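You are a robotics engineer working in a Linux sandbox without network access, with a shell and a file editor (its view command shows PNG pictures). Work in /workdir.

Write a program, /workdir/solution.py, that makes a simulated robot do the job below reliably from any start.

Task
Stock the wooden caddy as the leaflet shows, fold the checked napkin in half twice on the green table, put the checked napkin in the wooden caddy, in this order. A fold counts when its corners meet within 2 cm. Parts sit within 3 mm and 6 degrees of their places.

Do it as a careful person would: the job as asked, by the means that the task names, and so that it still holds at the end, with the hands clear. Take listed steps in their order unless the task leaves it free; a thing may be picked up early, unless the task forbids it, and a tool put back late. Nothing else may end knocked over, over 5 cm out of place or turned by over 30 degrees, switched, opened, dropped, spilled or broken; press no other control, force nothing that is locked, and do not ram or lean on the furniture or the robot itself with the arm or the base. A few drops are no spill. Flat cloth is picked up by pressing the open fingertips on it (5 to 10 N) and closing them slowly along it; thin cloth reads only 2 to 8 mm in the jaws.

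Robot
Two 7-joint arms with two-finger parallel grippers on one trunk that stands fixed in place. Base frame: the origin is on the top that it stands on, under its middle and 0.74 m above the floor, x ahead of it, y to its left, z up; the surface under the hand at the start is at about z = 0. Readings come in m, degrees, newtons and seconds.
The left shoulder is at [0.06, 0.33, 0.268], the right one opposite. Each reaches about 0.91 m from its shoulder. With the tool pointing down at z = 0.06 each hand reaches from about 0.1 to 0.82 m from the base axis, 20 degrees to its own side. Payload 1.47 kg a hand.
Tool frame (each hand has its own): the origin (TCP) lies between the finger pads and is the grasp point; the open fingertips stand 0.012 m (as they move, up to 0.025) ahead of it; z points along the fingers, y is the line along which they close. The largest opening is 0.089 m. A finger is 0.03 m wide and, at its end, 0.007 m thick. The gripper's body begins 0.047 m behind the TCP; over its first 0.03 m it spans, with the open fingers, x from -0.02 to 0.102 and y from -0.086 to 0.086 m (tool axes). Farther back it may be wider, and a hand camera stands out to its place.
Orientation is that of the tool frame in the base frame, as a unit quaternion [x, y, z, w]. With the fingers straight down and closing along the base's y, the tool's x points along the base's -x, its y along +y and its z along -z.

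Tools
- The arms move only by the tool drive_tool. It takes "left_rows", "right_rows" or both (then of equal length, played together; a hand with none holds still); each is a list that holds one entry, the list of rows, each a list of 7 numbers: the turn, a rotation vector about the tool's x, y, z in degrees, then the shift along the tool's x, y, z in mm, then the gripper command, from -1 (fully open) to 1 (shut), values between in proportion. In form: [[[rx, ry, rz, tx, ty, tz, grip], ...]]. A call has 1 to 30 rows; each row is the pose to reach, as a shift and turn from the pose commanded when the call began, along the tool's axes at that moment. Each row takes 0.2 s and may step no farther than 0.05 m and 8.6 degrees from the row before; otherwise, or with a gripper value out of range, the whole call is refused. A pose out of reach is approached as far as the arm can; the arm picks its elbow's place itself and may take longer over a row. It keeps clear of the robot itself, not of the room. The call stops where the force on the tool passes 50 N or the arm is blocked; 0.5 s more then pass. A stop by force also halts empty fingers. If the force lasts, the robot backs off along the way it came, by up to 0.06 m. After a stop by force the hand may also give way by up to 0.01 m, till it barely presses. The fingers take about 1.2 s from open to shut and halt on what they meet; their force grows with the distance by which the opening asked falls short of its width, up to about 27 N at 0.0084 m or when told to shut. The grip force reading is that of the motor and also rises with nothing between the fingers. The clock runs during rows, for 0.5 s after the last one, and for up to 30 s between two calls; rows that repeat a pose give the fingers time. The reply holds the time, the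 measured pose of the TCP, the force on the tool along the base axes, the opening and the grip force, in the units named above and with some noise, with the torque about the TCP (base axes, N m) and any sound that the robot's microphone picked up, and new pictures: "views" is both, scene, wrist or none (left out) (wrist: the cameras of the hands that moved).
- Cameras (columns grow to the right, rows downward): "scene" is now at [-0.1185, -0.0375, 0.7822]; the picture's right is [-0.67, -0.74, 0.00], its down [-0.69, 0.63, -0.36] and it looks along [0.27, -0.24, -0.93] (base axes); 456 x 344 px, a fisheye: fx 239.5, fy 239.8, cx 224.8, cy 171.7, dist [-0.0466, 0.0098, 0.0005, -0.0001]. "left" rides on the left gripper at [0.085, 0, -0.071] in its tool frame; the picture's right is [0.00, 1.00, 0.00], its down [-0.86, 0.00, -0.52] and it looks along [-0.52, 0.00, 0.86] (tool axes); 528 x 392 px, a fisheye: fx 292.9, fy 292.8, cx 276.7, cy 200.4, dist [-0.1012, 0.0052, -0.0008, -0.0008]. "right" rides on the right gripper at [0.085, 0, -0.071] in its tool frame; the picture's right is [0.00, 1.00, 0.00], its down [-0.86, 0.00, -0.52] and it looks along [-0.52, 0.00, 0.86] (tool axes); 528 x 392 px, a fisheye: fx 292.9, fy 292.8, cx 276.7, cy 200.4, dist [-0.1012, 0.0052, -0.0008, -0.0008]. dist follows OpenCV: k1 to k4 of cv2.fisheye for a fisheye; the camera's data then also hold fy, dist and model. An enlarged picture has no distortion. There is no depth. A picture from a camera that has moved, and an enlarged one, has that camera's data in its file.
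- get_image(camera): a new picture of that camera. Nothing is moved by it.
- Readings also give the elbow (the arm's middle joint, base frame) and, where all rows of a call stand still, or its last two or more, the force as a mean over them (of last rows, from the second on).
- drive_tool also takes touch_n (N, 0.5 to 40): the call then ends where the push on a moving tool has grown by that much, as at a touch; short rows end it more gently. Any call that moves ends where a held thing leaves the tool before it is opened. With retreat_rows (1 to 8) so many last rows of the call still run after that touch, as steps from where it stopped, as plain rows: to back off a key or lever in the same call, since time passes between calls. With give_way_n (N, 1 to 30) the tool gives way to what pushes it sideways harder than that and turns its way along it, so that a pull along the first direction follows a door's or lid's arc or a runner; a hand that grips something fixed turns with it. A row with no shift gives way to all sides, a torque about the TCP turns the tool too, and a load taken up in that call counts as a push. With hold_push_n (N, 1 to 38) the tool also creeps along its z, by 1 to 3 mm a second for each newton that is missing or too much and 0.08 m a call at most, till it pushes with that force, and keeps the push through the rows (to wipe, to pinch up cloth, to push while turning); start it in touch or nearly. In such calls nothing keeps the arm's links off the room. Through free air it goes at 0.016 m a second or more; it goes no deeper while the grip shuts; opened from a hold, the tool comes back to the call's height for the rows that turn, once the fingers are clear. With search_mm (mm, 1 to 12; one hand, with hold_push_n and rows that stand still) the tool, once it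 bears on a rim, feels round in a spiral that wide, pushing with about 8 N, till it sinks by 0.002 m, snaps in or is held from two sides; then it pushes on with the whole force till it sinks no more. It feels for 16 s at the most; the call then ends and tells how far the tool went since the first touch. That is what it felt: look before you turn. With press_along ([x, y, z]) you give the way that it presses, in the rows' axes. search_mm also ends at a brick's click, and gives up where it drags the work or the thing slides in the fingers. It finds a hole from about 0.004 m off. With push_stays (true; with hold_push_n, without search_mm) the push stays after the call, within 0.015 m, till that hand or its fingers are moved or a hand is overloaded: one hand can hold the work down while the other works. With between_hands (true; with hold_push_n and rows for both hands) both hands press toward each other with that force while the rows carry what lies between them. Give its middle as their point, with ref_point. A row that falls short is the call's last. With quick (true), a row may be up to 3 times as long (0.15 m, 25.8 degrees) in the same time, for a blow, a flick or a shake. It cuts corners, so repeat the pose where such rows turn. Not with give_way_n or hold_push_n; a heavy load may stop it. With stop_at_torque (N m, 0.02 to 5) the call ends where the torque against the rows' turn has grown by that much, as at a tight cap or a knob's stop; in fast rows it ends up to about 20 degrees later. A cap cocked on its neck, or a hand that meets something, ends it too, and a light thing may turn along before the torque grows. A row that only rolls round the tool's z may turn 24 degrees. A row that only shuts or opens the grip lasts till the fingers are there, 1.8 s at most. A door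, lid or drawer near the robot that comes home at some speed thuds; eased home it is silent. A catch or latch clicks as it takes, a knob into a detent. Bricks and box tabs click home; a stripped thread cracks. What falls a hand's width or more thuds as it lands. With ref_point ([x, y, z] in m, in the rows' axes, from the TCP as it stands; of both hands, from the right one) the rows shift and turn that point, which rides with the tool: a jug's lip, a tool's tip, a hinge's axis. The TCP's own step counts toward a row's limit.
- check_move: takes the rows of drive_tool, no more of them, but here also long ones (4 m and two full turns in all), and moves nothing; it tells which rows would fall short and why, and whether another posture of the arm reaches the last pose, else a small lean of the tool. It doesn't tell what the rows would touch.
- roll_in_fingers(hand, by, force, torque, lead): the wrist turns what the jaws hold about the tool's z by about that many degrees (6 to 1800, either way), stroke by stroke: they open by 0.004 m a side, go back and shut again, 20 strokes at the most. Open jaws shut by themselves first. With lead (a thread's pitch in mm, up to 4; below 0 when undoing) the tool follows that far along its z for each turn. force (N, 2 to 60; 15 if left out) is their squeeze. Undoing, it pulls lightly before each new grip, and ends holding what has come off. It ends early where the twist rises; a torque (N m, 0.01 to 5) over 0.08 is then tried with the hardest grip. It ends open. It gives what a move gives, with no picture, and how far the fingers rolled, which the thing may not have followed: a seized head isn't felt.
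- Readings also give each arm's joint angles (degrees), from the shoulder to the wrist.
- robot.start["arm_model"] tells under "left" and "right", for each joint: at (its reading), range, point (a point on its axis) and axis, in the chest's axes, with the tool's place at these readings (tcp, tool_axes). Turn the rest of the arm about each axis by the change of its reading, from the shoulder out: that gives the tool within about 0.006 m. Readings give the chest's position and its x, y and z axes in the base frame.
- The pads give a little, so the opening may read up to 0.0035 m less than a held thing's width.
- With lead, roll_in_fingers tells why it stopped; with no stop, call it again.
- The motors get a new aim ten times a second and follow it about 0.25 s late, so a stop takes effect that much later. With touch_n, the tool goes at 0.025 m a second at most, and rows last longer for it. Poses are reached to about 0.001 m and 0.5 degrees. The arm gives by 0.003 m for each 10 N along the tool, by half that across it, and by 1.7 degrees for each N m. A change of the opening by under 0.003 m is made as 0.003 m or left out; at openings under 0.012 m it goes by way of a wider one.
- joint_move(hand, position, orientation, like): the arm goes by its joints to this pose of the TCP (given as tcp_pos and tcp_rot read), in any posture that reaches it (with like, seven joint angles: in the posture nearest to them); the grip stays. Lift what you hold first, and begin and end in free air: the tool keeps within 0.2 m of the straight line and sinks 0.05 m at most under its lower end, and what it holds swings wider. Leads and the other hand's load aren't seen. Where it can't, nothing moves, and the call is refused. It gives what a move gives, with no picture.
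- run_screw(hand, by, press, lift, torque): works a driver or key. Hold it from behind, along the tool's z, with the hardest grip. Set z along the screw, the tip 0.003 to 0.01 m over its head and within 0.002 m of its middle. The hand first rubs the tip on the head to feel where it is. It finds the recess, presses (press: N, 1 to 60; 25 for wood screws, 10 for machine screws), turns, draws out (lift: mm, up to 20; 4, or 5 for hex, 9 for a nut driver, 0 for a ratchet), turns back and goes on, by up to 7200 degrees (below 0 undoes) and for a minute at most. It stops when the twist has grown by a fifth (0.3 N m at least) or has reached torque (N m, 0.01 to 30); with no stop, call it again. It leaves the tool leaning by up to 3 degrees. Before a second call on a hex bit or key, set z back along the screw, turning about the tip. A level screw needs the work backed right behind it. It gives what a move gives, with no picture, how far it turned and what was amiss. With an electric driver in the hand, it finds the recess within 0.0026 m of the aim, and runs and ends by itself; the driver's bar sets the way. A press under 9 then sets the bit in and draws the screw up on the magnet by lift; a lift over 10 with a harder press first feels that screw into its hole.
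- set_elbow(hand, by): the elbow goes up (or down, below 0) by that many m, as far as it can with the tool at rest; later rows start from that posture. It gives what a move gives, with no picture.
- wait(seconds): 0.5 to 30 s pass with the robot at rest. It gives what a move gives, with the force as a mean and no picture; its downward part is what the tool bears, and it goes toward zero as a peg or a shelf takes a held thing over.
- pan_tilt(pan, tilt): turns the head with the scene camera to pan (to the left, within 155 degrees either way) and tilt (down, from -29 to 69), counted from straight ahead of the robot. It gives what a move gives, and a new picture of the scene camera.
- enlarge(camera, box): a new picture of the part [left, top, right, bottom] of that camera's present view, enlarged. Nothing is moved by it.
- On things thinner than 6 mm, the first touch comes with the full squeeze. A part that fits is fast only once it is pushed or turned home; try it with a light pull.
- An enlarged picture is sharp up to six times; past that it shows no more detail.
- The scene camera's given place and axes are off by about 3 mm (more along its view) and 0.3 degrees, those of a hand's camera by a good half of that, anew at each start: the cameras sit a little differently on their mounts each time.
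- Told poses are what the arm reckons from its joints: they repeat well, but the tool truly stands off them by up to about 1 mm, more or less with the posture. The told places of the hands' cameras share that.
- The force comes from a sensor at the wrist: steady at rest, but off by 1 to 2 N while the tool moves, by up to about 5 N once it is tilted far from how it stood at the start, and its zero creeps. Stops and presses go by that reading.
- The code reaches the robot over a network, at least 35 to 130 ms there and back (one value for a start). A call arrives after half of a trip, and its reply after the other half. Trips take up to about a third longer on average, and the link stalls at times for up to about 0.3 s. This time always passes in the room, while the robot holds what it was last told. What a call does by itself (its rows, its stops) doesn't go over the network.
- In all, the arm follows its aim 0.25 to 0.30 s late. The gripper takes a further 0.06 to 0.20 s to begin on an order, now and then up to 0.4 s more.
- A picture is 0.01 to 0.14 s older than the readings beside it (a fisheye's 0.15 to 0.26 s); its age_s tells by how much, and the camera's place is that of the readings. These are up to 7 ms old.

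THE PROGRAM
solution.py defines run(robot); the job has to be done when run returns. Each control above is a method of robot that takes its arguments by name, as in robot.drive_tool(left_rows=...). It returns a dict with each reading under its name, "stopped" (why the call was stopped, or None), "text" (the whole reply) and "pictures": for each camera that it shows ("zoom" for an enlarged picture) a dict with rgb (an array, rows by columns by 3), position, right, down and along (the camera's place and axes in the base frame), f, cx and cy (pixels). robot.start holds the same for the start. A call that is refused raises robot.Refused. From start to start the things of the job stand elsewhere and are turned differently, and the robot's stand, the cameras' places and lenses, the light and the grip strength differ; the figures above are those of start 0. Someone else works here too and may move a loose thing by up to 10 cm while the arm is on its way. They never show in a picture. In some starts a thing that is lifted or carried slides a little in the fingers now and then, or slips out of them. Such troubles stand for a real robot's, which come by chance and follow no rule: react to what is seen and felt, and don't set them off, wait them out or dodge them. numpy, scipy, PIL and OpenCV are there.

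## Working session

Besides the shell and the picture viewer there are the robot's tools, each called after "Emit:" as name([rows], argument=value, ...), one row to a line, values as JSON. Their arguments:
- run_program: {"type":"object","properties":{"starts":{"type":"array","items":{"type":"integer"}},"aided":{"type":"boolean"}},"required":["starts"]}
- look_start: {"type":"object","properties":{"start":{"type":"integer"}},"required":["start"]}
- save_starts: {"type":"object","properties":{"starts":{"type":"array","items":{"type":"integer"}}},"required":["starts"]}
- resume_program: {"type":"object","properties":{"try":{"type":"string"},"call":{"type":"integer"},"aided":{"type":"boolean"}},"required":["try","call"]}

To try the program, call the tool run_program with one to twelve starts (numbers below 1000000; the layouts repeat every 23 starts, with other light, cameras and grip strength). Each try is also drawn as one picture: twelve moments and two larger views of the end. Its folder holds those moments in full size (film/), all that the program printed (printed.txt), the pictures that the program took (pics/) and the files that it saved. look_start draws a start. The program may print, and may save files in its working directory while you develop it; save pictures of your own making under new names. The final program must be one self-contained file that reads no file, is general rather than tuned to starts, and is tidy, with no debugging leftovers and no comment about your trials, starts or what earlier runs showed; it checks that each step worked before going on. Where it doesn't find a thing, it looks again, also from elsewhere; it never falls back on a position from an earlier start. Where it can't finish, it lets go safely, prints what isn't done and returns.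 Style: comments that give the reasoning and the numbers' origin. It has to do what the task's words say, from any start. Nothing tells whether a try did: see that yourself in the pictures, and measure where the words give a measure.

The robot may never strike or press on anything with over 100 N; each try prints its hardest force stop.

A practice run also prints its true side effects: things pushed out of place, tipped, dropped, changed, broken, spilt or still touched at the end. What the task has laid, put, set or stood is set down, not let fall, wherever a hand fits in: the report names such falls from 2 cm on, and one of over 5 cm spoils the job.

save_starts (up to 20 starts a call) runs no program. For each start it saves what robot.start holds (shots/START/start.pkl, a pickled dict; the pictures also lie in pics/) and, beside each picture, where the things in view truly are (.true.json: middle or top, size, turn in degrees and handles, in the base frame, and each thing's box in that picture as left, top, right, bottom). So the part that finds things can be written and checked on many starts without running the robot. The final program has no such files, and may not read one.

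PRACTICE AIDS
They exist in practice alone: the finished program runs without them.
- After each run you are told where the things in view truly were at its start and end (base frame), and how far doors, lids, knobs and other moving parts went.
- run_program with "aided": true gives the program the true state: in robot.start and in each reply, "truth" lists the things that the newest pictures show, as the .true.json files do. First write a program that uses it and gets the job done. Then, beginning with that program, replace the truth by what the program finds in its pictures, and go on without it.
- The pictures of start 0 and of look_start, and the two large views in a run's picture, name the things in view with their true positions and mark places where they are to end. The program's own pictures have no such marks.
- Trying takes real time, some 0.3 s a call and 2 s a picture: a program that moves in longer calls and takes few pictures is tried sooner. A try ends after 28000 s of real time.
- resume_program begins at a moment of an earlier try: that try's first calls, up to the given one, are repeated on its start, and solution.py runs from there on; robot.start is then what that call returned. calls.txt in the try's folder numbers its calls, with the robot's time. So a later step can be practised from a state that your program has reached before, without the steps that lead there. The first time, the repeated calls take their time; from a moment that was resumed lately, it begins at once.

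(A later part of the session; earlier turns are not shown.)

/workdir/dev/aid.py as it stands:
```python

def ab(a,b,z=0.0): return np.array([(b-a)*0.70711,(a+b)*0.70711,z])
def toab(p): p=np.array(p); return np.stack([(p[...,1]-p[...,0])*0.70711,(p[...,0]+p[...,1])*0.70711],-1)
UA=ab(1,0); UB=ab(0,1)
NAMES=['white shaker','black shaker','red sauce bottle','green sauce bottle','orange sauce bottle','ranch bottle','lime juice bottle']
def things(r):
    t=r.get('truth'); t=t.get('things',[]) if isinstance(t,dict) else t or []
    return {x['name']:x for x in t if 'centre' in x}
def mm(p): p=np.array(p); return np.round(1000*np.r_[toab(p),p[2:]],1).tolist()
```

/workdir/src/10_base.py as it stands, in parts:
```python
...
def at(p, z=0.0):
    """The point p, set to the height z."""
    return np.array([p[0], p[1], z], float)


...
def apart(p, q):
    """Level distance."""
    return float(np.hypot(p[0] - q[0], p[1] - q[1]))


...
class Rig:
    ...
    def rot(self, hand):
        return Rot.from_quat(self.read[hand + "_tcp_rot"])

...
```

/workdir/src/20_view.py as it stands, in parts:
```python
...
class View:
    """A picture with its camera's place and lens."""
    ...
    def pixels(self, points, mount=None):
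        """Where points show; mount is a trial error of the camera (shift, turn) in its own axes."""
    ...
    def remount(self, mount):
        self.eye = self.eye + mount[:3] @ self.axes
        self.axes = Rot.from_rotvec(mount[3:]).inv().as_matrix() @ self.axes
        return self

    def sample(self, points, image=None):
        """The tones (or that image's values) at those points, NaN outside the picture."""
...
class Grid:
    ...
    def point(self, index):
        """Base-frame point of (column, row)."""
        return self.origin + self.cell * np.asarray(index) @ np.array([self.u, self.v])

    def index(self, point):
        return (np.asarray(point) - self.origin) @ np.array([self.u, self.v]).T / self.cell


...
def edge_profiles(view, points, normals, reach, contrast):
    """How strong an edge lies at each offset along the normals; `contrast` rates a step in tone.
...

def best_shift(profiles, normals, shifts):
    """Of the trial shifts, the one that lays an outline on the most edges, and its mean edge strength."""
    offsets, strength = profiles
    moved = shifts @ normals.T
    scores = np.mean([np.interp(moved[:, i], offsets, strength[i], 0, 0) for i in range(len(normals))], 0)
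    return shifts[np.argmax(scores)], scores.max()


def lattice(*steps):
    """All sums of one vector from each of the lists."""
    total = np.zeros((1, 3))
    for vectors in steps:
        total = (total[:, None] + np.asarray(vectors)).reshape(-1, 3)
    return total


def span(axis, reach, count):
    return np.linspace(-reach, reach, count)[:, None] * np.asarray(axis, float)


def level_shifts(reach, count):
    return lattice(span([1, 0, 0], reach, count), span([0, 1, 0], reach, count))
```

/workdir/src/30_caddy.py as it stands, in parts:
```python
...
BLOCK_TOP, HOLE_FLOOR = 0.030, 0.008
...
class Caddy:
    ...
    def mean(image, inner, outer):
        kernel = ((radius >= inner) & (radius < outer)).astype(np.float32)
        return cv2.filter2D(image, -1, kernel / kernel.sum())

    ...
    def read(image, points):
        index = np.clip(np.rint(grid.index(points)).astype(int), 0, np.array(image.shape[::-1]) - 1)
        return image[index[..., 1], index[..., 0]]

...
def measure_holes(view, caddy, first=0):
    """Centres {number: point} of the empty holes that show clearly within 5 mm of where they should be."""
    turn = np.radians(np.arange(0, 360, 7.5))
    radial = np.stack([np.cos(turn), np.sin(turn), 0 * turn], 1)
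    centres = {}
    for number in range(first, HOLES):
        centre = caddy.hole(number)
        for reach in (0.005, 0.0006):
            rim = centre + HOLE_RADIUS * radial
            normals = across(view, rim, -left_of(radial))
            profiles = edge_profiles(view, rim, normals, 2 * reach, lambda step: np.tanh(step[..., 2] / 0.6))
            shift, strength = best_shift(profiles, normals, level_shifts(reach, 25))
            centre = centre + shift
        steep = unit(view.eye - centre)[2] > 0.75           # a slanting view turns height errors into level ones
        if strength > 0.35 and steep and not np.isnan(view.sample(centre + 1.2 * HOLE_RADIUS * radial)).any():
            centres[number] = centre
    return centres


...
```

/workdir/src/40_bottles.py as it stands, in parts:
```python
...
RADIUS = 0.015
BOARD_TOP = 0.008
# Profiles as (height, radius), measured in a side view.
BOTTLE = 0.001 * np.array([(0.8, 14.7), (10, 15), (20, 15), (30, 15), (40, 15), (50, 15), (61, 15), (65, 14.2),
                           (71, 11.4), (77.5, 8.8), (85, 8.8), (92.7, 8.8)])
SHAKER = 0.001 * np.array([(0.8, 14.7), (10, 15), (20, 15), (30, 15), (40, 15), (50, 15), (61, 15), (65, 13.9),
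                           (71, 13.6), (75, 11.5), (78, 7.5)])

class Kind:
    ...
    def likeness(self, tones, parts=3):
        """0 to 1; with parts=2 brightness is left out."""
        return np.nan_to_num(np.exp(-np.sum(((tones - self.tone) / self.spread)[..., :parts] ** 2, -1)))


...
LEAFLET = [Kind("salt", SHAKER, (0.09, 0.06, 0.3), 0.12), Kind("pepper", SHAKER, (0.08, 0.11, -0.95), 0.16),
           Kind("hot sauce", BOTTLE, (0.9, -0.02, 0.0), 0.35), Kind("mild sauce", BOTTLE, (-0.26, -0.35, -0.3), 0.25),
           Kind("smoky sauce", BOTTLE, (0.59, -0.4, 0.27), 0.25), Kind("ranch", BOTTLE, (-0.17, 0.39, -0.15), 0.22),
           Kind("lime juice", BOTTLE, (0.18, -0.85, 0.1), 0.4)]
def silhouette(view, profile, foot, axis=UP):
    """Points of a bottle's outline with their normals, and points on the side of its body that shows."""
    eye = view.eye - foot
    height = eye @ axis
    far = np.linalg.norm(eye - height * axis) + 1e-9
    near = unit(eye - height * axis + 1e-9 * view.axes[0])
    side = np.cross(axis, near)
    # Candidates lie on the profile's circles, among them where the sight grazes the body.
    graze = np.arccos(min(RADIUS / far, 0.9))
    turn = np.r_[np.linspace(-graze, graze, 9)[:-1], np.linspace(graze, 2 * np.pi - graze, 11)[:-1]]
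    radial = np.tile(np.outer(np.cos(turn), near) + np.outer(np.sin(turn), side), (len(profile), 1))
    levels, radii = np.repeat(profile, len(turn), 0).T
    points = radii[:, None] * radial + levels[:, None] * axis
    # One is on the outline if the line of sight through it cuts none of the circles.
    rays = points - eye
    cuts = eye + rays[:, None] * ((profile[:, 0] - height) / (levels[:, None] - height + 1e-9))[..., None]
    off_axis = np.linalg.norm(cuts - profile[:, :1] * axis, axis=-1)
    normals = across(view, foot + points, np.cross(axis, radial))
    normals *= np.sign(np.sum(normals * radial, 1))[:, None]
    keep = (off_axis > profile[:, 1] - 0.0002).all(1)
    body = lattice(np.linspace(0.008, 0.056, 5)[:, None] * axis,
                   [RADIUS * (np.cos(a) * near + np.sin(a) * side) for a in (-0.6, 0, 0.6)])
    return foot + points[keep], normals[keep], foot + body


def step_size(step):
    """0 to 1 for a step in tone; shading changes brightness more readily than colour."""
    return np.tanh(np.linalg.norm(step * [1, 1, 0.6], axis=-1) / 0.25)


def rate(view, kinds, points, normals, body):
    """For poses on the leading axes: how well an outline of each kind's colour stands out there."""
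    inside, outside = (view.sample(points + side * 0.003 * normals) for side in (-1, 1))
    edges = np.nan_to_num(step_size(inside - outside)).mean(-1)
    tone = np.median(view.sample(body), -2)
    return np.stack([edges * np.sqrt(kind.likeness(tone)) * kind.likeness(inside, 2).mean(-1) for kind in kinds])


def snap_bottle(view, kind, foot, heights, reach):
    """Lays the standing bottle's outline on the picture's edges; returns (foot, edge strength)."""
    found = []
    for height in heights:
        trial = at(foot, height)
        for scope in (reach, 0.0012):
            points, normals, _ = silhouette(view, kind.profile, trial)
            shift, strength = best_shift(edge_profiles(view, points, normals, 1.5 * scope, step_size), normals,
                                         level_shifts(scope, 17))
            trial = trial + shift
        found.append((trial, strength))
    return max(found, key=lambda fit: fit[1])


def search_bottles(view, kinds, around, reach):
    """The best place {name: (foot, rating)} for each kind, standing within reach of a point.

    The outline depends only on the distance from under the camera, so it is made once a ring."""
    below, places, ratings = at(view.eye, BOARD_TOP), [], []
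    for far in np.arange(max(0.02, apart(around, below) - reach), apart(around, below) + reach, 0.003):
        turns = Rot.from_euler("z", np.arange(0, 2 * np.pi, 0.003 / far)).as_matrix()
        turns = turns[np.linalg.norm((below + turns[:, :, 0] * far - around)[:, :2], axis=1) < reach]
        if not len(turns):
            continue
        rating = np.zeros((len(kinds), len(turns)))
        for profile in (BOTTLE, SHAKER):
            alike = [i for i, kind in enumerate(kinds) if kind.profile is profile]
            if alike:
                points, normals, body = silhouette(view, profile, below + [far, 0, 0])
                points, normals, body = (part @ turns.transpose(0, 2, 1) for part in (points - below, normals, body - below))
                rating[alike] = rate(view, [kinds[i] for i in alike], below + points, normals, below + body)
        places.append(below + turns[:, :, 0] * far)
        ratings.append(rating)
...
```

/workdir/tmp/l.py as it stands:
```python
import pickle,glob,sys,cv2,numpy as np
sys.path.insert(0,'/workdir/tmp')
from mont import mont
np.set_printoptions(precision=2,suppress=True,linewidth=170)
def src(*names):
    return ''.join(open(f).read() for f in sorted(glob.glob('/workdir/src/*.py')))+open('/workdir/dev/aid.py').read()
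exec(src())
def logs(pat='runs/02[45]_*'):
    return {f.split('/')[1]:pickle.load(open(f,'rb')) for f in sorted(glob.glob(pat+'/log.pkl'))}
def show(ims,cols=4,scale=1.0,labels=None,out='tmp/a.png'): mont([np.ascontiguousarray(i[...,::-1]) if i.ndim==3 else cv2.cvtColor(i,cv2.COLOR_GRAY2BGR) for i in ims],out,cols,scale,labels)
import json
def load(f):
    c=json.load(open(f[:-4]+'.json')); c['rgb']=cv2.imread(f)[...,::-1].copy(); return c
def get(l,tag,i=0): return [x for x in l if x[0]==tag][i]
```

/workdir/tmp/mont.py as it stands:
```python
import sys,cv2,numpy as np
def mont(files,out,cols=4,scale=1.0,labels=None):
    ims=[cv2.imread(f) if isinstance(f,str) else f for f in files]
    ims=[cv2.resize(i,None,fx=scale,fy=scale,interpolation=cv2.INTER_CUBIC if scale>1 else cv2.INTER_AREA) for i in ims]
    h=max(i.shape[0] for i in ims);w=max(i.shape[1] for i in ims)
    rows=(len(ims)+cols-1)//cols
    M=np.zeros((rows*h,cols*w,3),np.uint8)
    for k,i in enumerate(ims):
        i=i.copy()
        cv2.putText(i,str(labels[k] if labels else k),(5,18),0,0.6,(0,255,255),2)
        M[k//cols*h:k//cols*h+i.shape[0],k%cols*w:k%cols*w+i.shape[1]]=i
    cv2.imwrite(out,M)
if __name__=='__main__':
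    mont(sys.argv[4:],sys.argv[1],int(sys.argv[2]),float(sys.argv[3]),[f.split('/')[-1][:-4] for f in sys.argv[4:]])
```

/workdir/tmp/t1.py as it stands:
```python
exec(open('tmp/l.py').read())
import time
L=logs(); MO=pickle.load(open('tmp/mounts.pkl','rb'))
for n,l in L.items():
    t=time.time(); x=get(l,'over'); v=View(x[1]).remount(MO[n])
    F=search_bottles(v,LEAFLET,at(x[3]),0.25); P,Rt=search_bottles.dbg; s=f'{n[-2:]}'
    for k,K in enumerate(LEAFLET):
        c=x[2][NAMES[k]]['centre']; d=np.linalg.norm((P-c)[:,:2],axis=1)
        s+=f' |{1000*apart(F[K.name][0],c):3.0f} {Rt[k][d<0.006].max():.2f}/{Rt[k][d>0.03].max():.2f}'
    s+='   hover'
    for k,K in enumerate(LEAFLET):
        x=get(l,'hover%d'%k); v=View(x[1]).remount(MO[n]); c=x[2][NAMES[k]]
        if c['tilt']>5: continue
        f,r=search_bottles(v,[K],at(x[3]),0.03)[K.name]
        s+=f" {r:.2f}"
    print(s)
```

View /workdir/tmp/a.png

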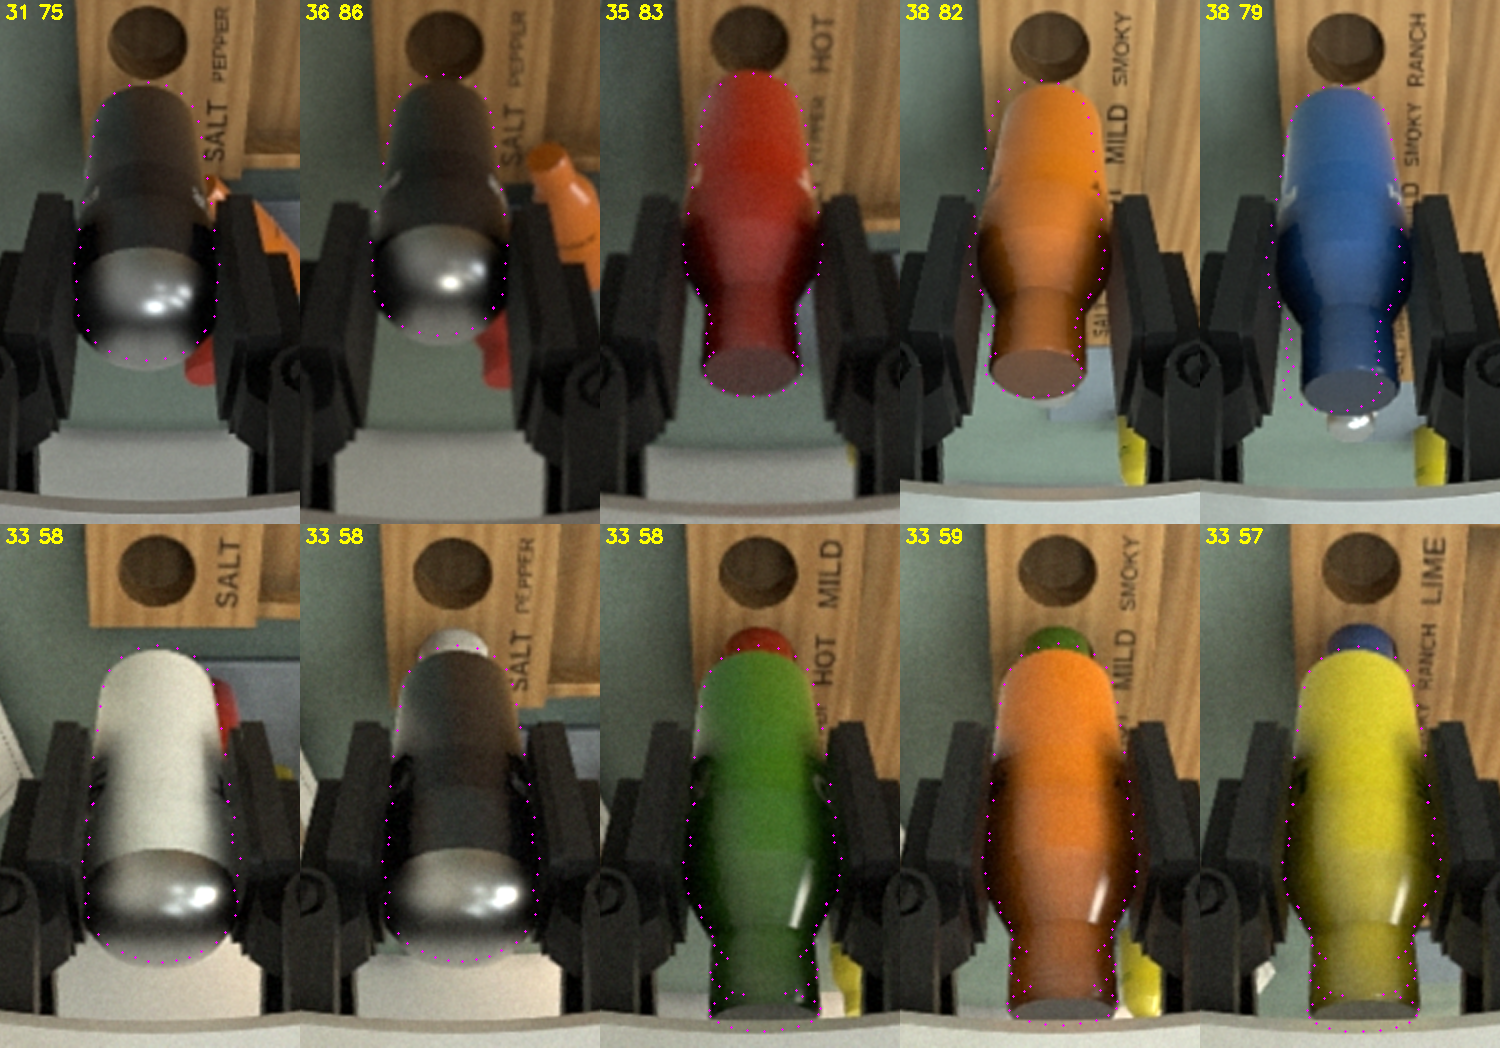

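```bash
cd /workdir && python3 - <<'EOF'
s=open('src/40_bottles.py').read()
s=s.replace('(0.8, 14.7)','(1.5, 14.6)').replace('(71, 13.6), (75, 11.5), (78, 7.5)','(72, 13.6), (76, 11.5), (78.8, 7.5)')
i=s.index('def rate(')
s=s[:i]+'''def rate(view, kinds, points, normals, body):
    """For poses on the leading axes: how well an outline of each kind's colour stands out there."""
    inside, outside = (view.sample(points + side * 0.003 * normals) for side in (-1, 1))
    edges = np.nan_to_num(step_size(inside - outside)).mean(-1)
    shown = view.sample(body)
    tone = np.median(shown[..., :BODY_SPOTS, :], -2)
    # The shakers have little colour to go by, but their steel tops glint.
    glint = np.clip(np.nan_to_num(shown[..., BODY_SPOTS:, 2]).max(-1) / 0.7, 0.4, 1)
    return np.stack([edges * np.sqrt(kind.likeness(tone)) * kind.likeness(inside, 2).mean(-1)
                     * (glint if kind.profile is SHAKER else 1) for kind in kinds])


def search_bottles(view, kinds, around, reach):
    """The best place {kind: (foot, rating)} for each kind, standing within reach of a point.

    The outline depends only on the distance from under the camera, so it is made once a ring."""
    below, places, ratings = at(view.eye, BOARD_TOP), [], []
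    for far in np.arange(max(0.005, apart(around, below) - reach), apart(around, below) + reach, 0.003):
        turns = Rot.from_euler("z", np.arange(0, 2 * np.pi, 0.003 / far)).as_matrix()
        turns = turns[np.linalg.norm((below + turns[:, :, 0] * far - around)[:, :2], axis=1) < reach]
        rating = np.zeros((len(kinds), len(turns)))
        for profile in (BOTTLE, SHAKER):
            alike = [i for i, kind in enumerate(kinds) if kind.profile is profile]
            if alike and len(turns):
                points, normals, body = silhouette(view, profile, below + [far, 0, 0])
                points, normals, body = (part @ turns.transpose(0, 2, 1)
                                         for part in (points - below, normals, body - below))
                rating[alike] = rate(view, [kinds[i] for i in alike], below + points, normals, below + body)
        places.append(below + turns[:, :, 0] * far)
        ratings.append(rating)
    places, ratings = np.concatenate(places), np.concatenate(ratings, 1)
    search_bottles.dbg = places, ratings
    return {kind: (places[np.argmax(rating)], rating.max()) for kind, rating in zip(kinds, ratings)}


def snap_bottle(views, kind, foot):
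    """Lays a standing bottle's outline on the edges in views from above and aslant; returns its foot.

    The two directions together tell the height, which is that of one of the surfaces it can stand on."""
    def snapped(start, reach):
        parts = []
        for view in views:
            points, normals, _ = silhouette(view, kind.profile, start)
            parts.append((edge_profiles(view, points, normals, 1.5 * reach, step_size), normals))
        shift, strength = best_shift(parts, level_shifts(reach, 17))
        return start + shift, strength

    fits = [snapped(snapped(at(foot, height), 0.007)[0], 0.0012) for height in (0.0, BOARD_TOP, BLOCK_TOP)]
    return max(fits, key=lambda fit: fit[1])[0]


def held_foot(view, kind, tcp, rot):
    """Where the held bottle's foot is, in tool axes. A bottle that slides goes down and may lean sideways."""
    sideways, fingers = rot.apply([[0, 1, 0], [0, 0, 1]])
    fits = []
    for depth in np.arange(0.046, 0.1, 0.0015):
        points, normals, _ = silhouette(view, kind.profile[:4], tcp + depth * fingers, -fingers)
        bare = ((points - tcp) @ fingers > depth - 0.025)            # the part that the fingers don't hide
        points, normals = points[bare], normals[bare]
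        shift, strength = best_shift([(edge_profiles(view, points, normals, 0.005, step_size), normals)],
                                     span(sideways, 0.004, 17))
        colour = kind.likeness(view.sample(points + shift - 0.005 * normals), 2).mean()
        fits.append((strength * np.sqrt(colour), shift @ sideways, depth))
    return np.array([0, *max(fits)[1:]])
'''
s=s.replace('''    return foot + points[keep], normals[keep], foot + body
''','''    top = lattice([profile[-1, 0] * axis], span(near, 0.007, 5), span(side, 0.007, 5))
    return foot + points[keep], normals[keep], foot + np.r_[body, top]
''').replace('''and points on the side of its body that shows."""''','''and spots on its near side, then on its top."""''')
s=s.replace('''BOARD_TOP = 0.008
''','''BOARD_TOP = 0.008
BODY_SPOTS = 15        # spots at which a body's tone is read: five heights by three sides
''')
open('src/40_bottles.py','w').write(s)
s=open('src/20_view.py').read()
i=s.index('def best_shift'); j=s.index('def lattice')
s=s[:i]+'''def best_shift(outlines, shifts):
    """Of the trial shifts, the one that lays the outlines (profiles, normals) on the most edges; and its score."""
    scores = np.mean([np.mean([np.interp(shifts @ normal, offsets, row, 0, 0) for normal, row in zip(normals, rows)], 0)
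                      for (offsets, rows), normals in outlines], 0)
    return shifts[np.argmax(scores)], scores.max()


'''+s[j:]
open('src/20_view.py','w').write(s)
s=open('src/30_caddy.py').read()
s=s.replace('best_shift(profiles, normals, level_shifts(reach, 25))','best_shift([(profiles, normals)], level_shifts(reach, 25))')
open('src/30_caddy.py','w').write(s)
EOF
sed -i 's/F\[K.name\]/F[K]/; s/\[K.name\]/[K]/' tmp/t1.py; python3 tmp/t1.py | cut -c1-60
python3 - <<'EOF'
exec(open('tmp/l.py').read())
L=logs(); MO=pickle.load(open('tmp/mounts.pkl','rb'))
for n,l in L.items():
    s=n[-2:]; s2='  '
    for k,K in enumerate(LEAFLET):
        try: x=get(l,'hole%d'%k,-1); c=x[2][NAMES[k]]
        except: continue
        v=View(x[1]).remount(MO[n]); f=held_foot(v,K,x[3],Rot.from_quat(x[4]))
        s+=f" {1000*(x[3][2]-c['foot_top_z'][0]):.0f}:{1000*f[2]:.0f},{1000*f[1]:.1f}"
        x=get(l,'hover%d'%k); o=get(l,'over'); c=x[2][NAMES[k]]['centre']
        f=snap_bottle([View(y[1]).remount(MO[n]) for y in(x,o)],K,at(c)+[0.003,0.002,0]); s2+=' '+str(mm(f-at(c))).replace(', ',',')
    print(s,s2)
EOF
```

```text
29 |  1 0.37/0.13 |  2 0.51/0.15 |  3 0.62/0.04 |  0 0.45/0.
30 |  2 0.38/0.16 |  1 0.43/0.14 |  2 0.72/0.04 |  3 0.47/0.
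31 |  1 0.38/0.18 |  0 0.45/0.11 |  2 0.72/0.04 |  2 0.48/0.
32 |  0 0.37/0.15 |  1 0.36/0.12 |  1 0.46/0.03 |  1 0.41/0.
33 |  1 0.40/0.31 |  1 0.44/0.11 |  2 0.62/0.04 |  1 0.49/0.
34 |  2 0.37/0.30 |  2 0.49/0.12 |  4 0.66/0.04 |  4 0.53/0.
35 |  3 0.45/0.21 |  2 0.47/0.10 |  3 0.69/0.04 |  1 0.65/0.
36 |  4 0.43/0.14 |  2 0.53/0.12 |  1 0.69/0.04 |  4 0.51/0.
37 |  1 0.53/0.33 |  3 0.49/0.13 |  1 0.66/0.04 |  3 0.49/0.
38 |  1 0.45/0.19 |  2 0.46/0.11 |  1 0.72/0.04 |  5 0.42/0.
39 |  3 0.43/0.19 |  2 0.46/0.13 |  0 0.69/0.05 |  3 0.59/0.
40 |  3 0.43/0.24 |  3 0.52/0.11 |  2 0.74/0.04 |  1 0.60/0.
41 |  1 0.45/0.20 |  2 0.58/0.13 |  1 0.67/0.03 |  1 0.47/0.
42 |  3 0.33/0.12 |  2 0.45/0.15 |  2 0.56/0.03 |  3 0.46/0.
29 58:60,-0.5 59:58,-0.5 58:58,-0.5 58:60,-1.0 59:60,-2.0 59:60,-0.5 59:58,-1.5    [1.3,-0.5,8.0] [-3.6,-1.0,0.0] [-0.4,-0.9,8.0] [0.7,-0.6,8.0] [0.3,-0.8,8.0] [0.7,-0.8,8.0] [0.2,-0.9,8.0]
30 58:58,1.0 58:57,1.5 57:60,1.5 58:58,1.5 58:58,1.0 58:61,1.5 59:61,1.5    [0.7,0.2,8.0] [-2.5,-1.0,0.0] [1.0,0.0,8.0] [0.6,0.5,8.0] [0.6,-0.1,8.0] [0.7,0.4,8.0] [0.5,0.0,8.0]
31 57:57,-1.0 75:73,-1.5 170:69,4.0 58:55,-1.5 58:58,-0.5 58:60,-0.5    [-0.7,-0.8,8.0] [-5.5,-0.4,0.0] [-1.1,0.0,8.0] [-0.7,-0.6,8.0] [-0.7,-0.8,8.0] [-0.9,-0.2,8.0]
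32 59:58,1.5 59:54,0.0 58:55,0.0 59:57,0.0 59:55,0.5 58:57,0.5 59:57,0.0    [-1.2,0.8,8.0] [-6.7,0.5,0.0] [-1.0,0.3,8.0] [-1.2,0.5,8.0] [-1.3,0.0,8.0] [-1.2,0.1,8.0] [-1.1,0.0,8.0]
33 58:57,-0.5 58:55,-1.0 58:57,-1.5 58:57,-1.0 59:57,-1.0 57:58,-0.5 57:58,-0.5    [-0.6,-0.7,8.0] [-5.6,-0.9,0.0] [-0.9,-1.6,8.0] [-0.4,-1.1,8.0] [-0.7,-1.2,8.0] [-0.8,-1.1,8.0] [-1.1,-1.4,8.0]
34 57:57,0.5 59:55,-0.5 58:55,-0.5 59:58,-0.5 58:58,-0.5 59:58,0.0 58:57,-0.5    [-0.4,-0.3,8.0] [-6.5,-0.8,0.0] [-1.1,-0.6,8.0] [-0.5,-0.2,8.0] [-0.8,-0.5,8.0] [-0.6,-0.1,8.0] [-1.3,-0.4,8.0]
35 57:58,-0.5 58:58,-1.0 83:87,-1.5 58:61,-1.0 58:60,-1.0 58:64,-1.0 58:58,-1.0    [1.7,-0.3,8.0] [0.5,-1.0,8.0] [0.9,-0.8,8.0] [1.1,-0.4,8.0] [0.9,-1.0,8.0] [1.1,-0.6,8.0] [0.9,-0.8,8.0]
36 57:58,1.0 86:46,1.0 57:57,0.0 59:58,0.0 58:60,1.0 58:58,0.5    [-0.6,1.0,8.0] [-6.8,0.8,0.0] [-0.5,0.2,8.0] [-0.6,0.8,8.0] [-0.5,0.9,8.0] [-1.0,0.1,8.0]
37 58:57,-0.5 58:60,-0.5 59:63,-1.0 59:69,-2.5 59:67,-1.5 59:63,-0.5 59:61,-0.5    [0.7,0.0,8.0] [-4.3,-0.3,0.0] [0.5,-0.8,8.0] [0.2,-0.3,8.0] [0.5,-0.8,8.0] [0.6,-0.1,8.0] [0.2,-0.7,8.0]
38 58:55,2.5 59:57,1.0 58:57,1.0 58:58,1.5 82:79,3.0 79:78,0.0 58:57,1.5    [-0.7,2.5,8.0] [-5.1,1.8,0.0] [-1.0,1.2,8.0] [-0.9,2.3,8.0] [-1.1,1.5,8.0] [-1.0,1.8,8.0] [-0.9,1.7,8.0]
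39 59:60,2.0 59:57,1.5 58:58,0.5 58:58,1.0 58:67,-0.5 58:60,1.5 59:60,1.0    [0.3,1.1,8.0] [-4.7,1.2,0.0] [-0.8,0.7,8.0] [0.2,1.2,8.0] [-0.5,1.1,8.0] [0.2,0.8,8.0] [-1.0,1.0,8.0]
40 58:58,1.0 58:57,1.0 59:61,0.5 58:60,1.0 58:60,1.0 59:61,1.5 59:60,0.5    [0.5,0.8,8.0] [-4.4,-0.2,0.0] [0.1,0.7,8.0] [-4.4,1.7,0.0] [-0.3,0.7,8.0] [0.2,1.2,8.0] [-0.4,0.5,8.0]
41 60:61,0.5 59:60,0.0 58:61,-0.5 59:63,-0.5 59:61,-0.5 59:63,-0.5 58:60,0.5    [1.1,-0.2,8.0] [-3.2,-0.2,0.0] [0.9,-0.6,8.0] [1.3,-0.5,8.0] [0.9,-0.6,8.0] [1.5,-0.7,8.0] [1.0,-0.5,8.0]
42 57:57,0.5 58:54,-0.5 58:54,0.0 58:57,-0.5 58:55,0.0 58:57,0.0 58:55,0.0    [-1.4,0.1,8.0] [-5.9,-0.6,0.0] [-1.4,-0.9,8.0] [-1.8,-0.4,8.0] [-1.3,-0.8,8.0] [-1.8,-0.4,8.0] [-1.6,-0.9,8.0]
```

```bash
cd /workdir && python3 - <<'EOF'
s=open('src/40_bottles.py').read()
s=s.replace('''    keep = (off_axis > profile[:, 1] - 0.0002).all(1)
''','''    clear = off_axis > profile[:, 1] - 0.0002
    keep = clear.all(1)
    if profile is SHAKER:                   # the seam under the steel top is its plainest line
        keep |= (levels == SHAKER[7, 0]) & clear[:, 8:].all(1)
''')
i=s.index('def held_foot')
s=s[:i]+'''def held_foot(view, kind, tcp, rot):
    """Where the held bottle's foot is, in tool axes. A bottle that slides goes down and may lean sideways."""
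    sideways, fingers = rot.apply([[0, 1, 0], [0, 0, 1]])
    fits = []
    for depth in np.arange(0.048, 0.1, 0.001):
        points, normals, _ = silhouette(view, kind.profile, tcp + depth * fingers, -fingers)
        ahead = (points - tcp) @ fingers
        scores = []
        # The foot and the top show; between them the fingers hide the outline.
        for part in (ahead > depth - 0.015, (ahead < depth - 0.063) & (np.abs(normals @ fingers) > 0.3)):
            outline = edge_profiles(view, points[part], normals[part], 0.004, step_size), normals[part]
            scores.append(best_shift([outline], span(sideways, 0.003, 13)))
        fits.append((scores[0][1] + scores[1][1], scores[0][0] @ sideways, depth))
    held_foot.dbg=np.array(fits)
    return np.array([0, *max(fits)[1:]])
'''
open('src/40_bottles.py','w').write(s)
EOF
python3 tmp/t1.py | cut -c1-40 | paste - -
cat > tmp/t2.py <<'EOF'
exec(open('tmp/l.py').read())
L=logs(); MO=pickle.load(open('tmp/mounts.pkl','rb'))
for n,l in L.items():
    s=n[-2:]; s2='  '
    for k,K in enumerate(LEAFLET):
        try: x=get(l,'hole%d'%k,-1); c=x[2][NAMES[k]]
        except: continue
        v=View(x[1]).remount(MO[n]); f=held_foot(v,K,x[3],Rot.from_quat(x[4])); D=held_foot.dbg
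        s+=f" {1000*(x[3][2]-c['foot_top_z'][0]):.0f}:{1000*f[2]:.0f},{1000*f[1]:.1f}({D[:,0].max()-D[abs(D[:,2]-f[2])>0.008,0].max():.2f})"
        if k>1: continue
        x=get(l,'hover%d'%k); o=get(l,'over'); c=x[2][NAMES[k]]['centre']
        f=snap_bottle([View(y[1]).remount(MO[n]) for y in(x,o)],K,at(c)+[0.003,0.002,0]); s2+=' '+str(mm(f-at(c))).replace(', ',',')
    print(s,s2)
EOF
python3 tmp/t2.py
```

```text
29 |  1 0.36/0.12 |  2 0.50/0.14 |  3 0.	30 |  2 0.36/0.17 |  1 0.43/0.14 |  2 0.
31 |  1 0.36/0.19 |  0 0.44/0.10 |  2 0.	32 |  0 0.35/0.13 |  4 0.35/0.12 |  1 0.
33 |  1 0.38/0.33 |  1 0.42/0.10 |  2 0.	34 |  2 0.36/0.31 |  3 0.47/0.11 |  4 0.
35 |  3 0.43/0.20 |  2 0.45/0.09 |  3 0.	36 |  4 0.41/0.13 |  2 0.50/0.11 |  1 0.
37 |  1 0.49/0.26 |  1 0.48/0.13 |  1 0.	38 |  1 0.43/0.18 |  2 0.45/0.11 |  1 0.
39 |  3 0.41/0.19 |  2 0.44/0.12 |  0 0.	40 |  3 0.42/0.25 |  3 0.49/0.11 |  2 0.
41 |  1 0.43/0.20 |  2 0.55/0.12 |  1 0.	42 |  3 0.32/0.13 |  2 0.44/0.14 |  2 0.
29 58:60,-0.5(0.07) 59:71,-2.5(0.05) 58:58,-0.5(0.23) 58:58,-1.0(0.26) 59:58,-2.0(0.25) 59:58,-0.5(0.22) 59:58,-1.5(0.17)    [0.6,-0.3,8.0] [-0.3,-1.4,8.0]
30 58:58,0.5(0.27) 58:57,1.5(0.06) 57:57,1.5(0.17) 58:58,1.5(0.15) 58:57,0.5(0.05) 58:58,1.0(0.15) 59:58,2.0(0.06)    [0.3,0.4,8.0] [-4.1,0.2,0.0]
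31 57:57,-1.0(0.25) 75:74,-1.5(0.43) 170:85,2.0(0.00) 58:57,-1.0(0.15) 58:58,-0.5(0.28) 58:58,-1.0(0.17)    [-1.1,-0.6,8.0] [-5.3,-1.6,0.0]
32 59:57,1.5(0.24) 59:56,0.0(0.05) 58:57,0.0(0.22) 59:58,0.0(0.15) 59:57,0.5(0.05) 58:57,0.5(0.28) 59:57,0.0(0.12)    [-2.1,0.7,8.0] [-6.6,0.1,0.0]
33 58:57,-0.5(0.30) 58:56,-1.0(0.03) 58:58,-1.0(0.25) 58:58,-1.0(0.18) 59:57,-1.0(0.14) 57:59,-0.5(0.29) 57:57,-1.0(0.21)    [-1.2,-0.7,8.0] [-6.0,-0.9,0.0]
34 57:56,0.5(0.25) 59:70,-3.0(0.07) 58:56,-0.5(0.17) 59:59,-0.5(0.18) 58:59,0.0(0.17) 59:59,0.0(0.25) 58:56,-0.5(0.17)    [-0.8,-0.1,8.0] [-6.3,-0.8,0.0]
35 57:58,-0.5(0.12) 58:69,-3.0(0.03) 83:84,-1.5(0.31) 58:59,-1.0(0.13) 58:59,-1.0(0.16) 58:65,-1.0(0.29) 58:58,-1.0(0.23)    [1.0,0.0,8.0] [-3.8,-1.9,0.0]
36 57:57,1.0(0.22) 86:84,-0.5(0.48) 57:56,0.0(0.17) 59:58,0.0(0.14) 58:58,1.0(0.23) 58:57,0.5(0.14)    [-1.6,1.4,8.0] [-6.5,0.4,0.0]
37 58:58,-0.5(0.25) 58:58,-0.5(0.01) 59:64,-0.5(0.36) 59:58,-0.5(0.19) 59:58,-0.5(0.12) 59:59,-0.5(0.21) 59:58,-0.5(0.09)    [0.3,0.0,8.0] [-4.4,-1.7,0.0]
38 58:55,2.5(0.22) 59:57,1.0(0.09) 58:58,1.0(0.15) 58:58,1.5(0.17) 82:82,3.0(0.34) 79:78,0.0(0.50) 58:58,1.5(0.15)    [-1.1,2.5,8.0] [-5.1,1.6,0.0]
39 59:58,2.0(0.15) 59:57,1.5(0.04) 58:60,0.5(0.20) 58:59,1.5(0.14) 58:60,1.0(0.11) 58:59,1.5(0.27) 59:59,1.0(0.24)    [-0.4,1.2,8.0] [-4.8,0.6,0.0]
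40 58:58,1.0(0.12) 58:69,-1.5(0.06) 59:58,0.0(0.11) 58:57,1.0(0.16) 58:59,1.0(0.06) 59:58,1.5(0.13) 59:58,0.0(0.10)    [-0.3,0.8,8.0] [-4.4,-0.6,0.0]
41 60:61,0.5(0.15) 59:58,0.0(0.06) 58:60,-0.5(0.19) 59:59,-0.5(0.14) 59:60,-0.5(0.13) 59:60,-0.5(0.22) 58:60,0.5(0.19)    [0.7,-0.2,8.0] [-3.7,-0.3,0.0]
42 57:57,0.5(0.15) 58:68,-3.0(0.11) 58:57,0.5(0.13) 58:57,-0.5(0.14) 58:57,0.5(0.04) 58:57,0.0(0.26) 58:56,0.0(0.12)    [-2.1,0.0,8.0] [-6.2,-0.7,0.0]
```

```bash
cd /workdir && python3 - <<'EOF'
exec(open('tmp/l.py').read())
L=logs(); MO=pickle.load(open('tmp/mounts.pkl','rb')); ims=[]
for k in(1,0):
  for n in ('024_start30','025_start35','025_start37','025_start41'):
    l=L[n]; x=get(l,'hover%d'%k); o=get(l,'over'); c=at(x[2][NAMES[k]]['centre'],0.008); K=LEAFLET[k]
    f=snap_bottle([View(y[1]).remount(MO[n]) for y in(x,o)],K,c)
    v=View(x[1]).remount(MO[n]); S=7; u=v.pixels(c+[0,0,0.045]).astype(int); im=cv2.resize(np.clip(x[1]['rgb'][u[1]-44:u[1]+46,u[0]-27:u[0]+28]*1.6,0,255).astype(np.uint8),None,fx=S,fy=S,interpolation=cv2.INTER_CUBIC)
    for ff,col in((c,(255,0,255)),(f,(0,255,255))):
        for p in v.pixels(silhouette(v,K.profile,ff)[0]): cv2.circle(im,tuple(np.rint((p-u+[27,44]+0.5)*S).astype(int).tolist()),2,col,-1)
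    ims.append(im)
show(ims,4,0.9)
EOF
```

```text
(no output)
```

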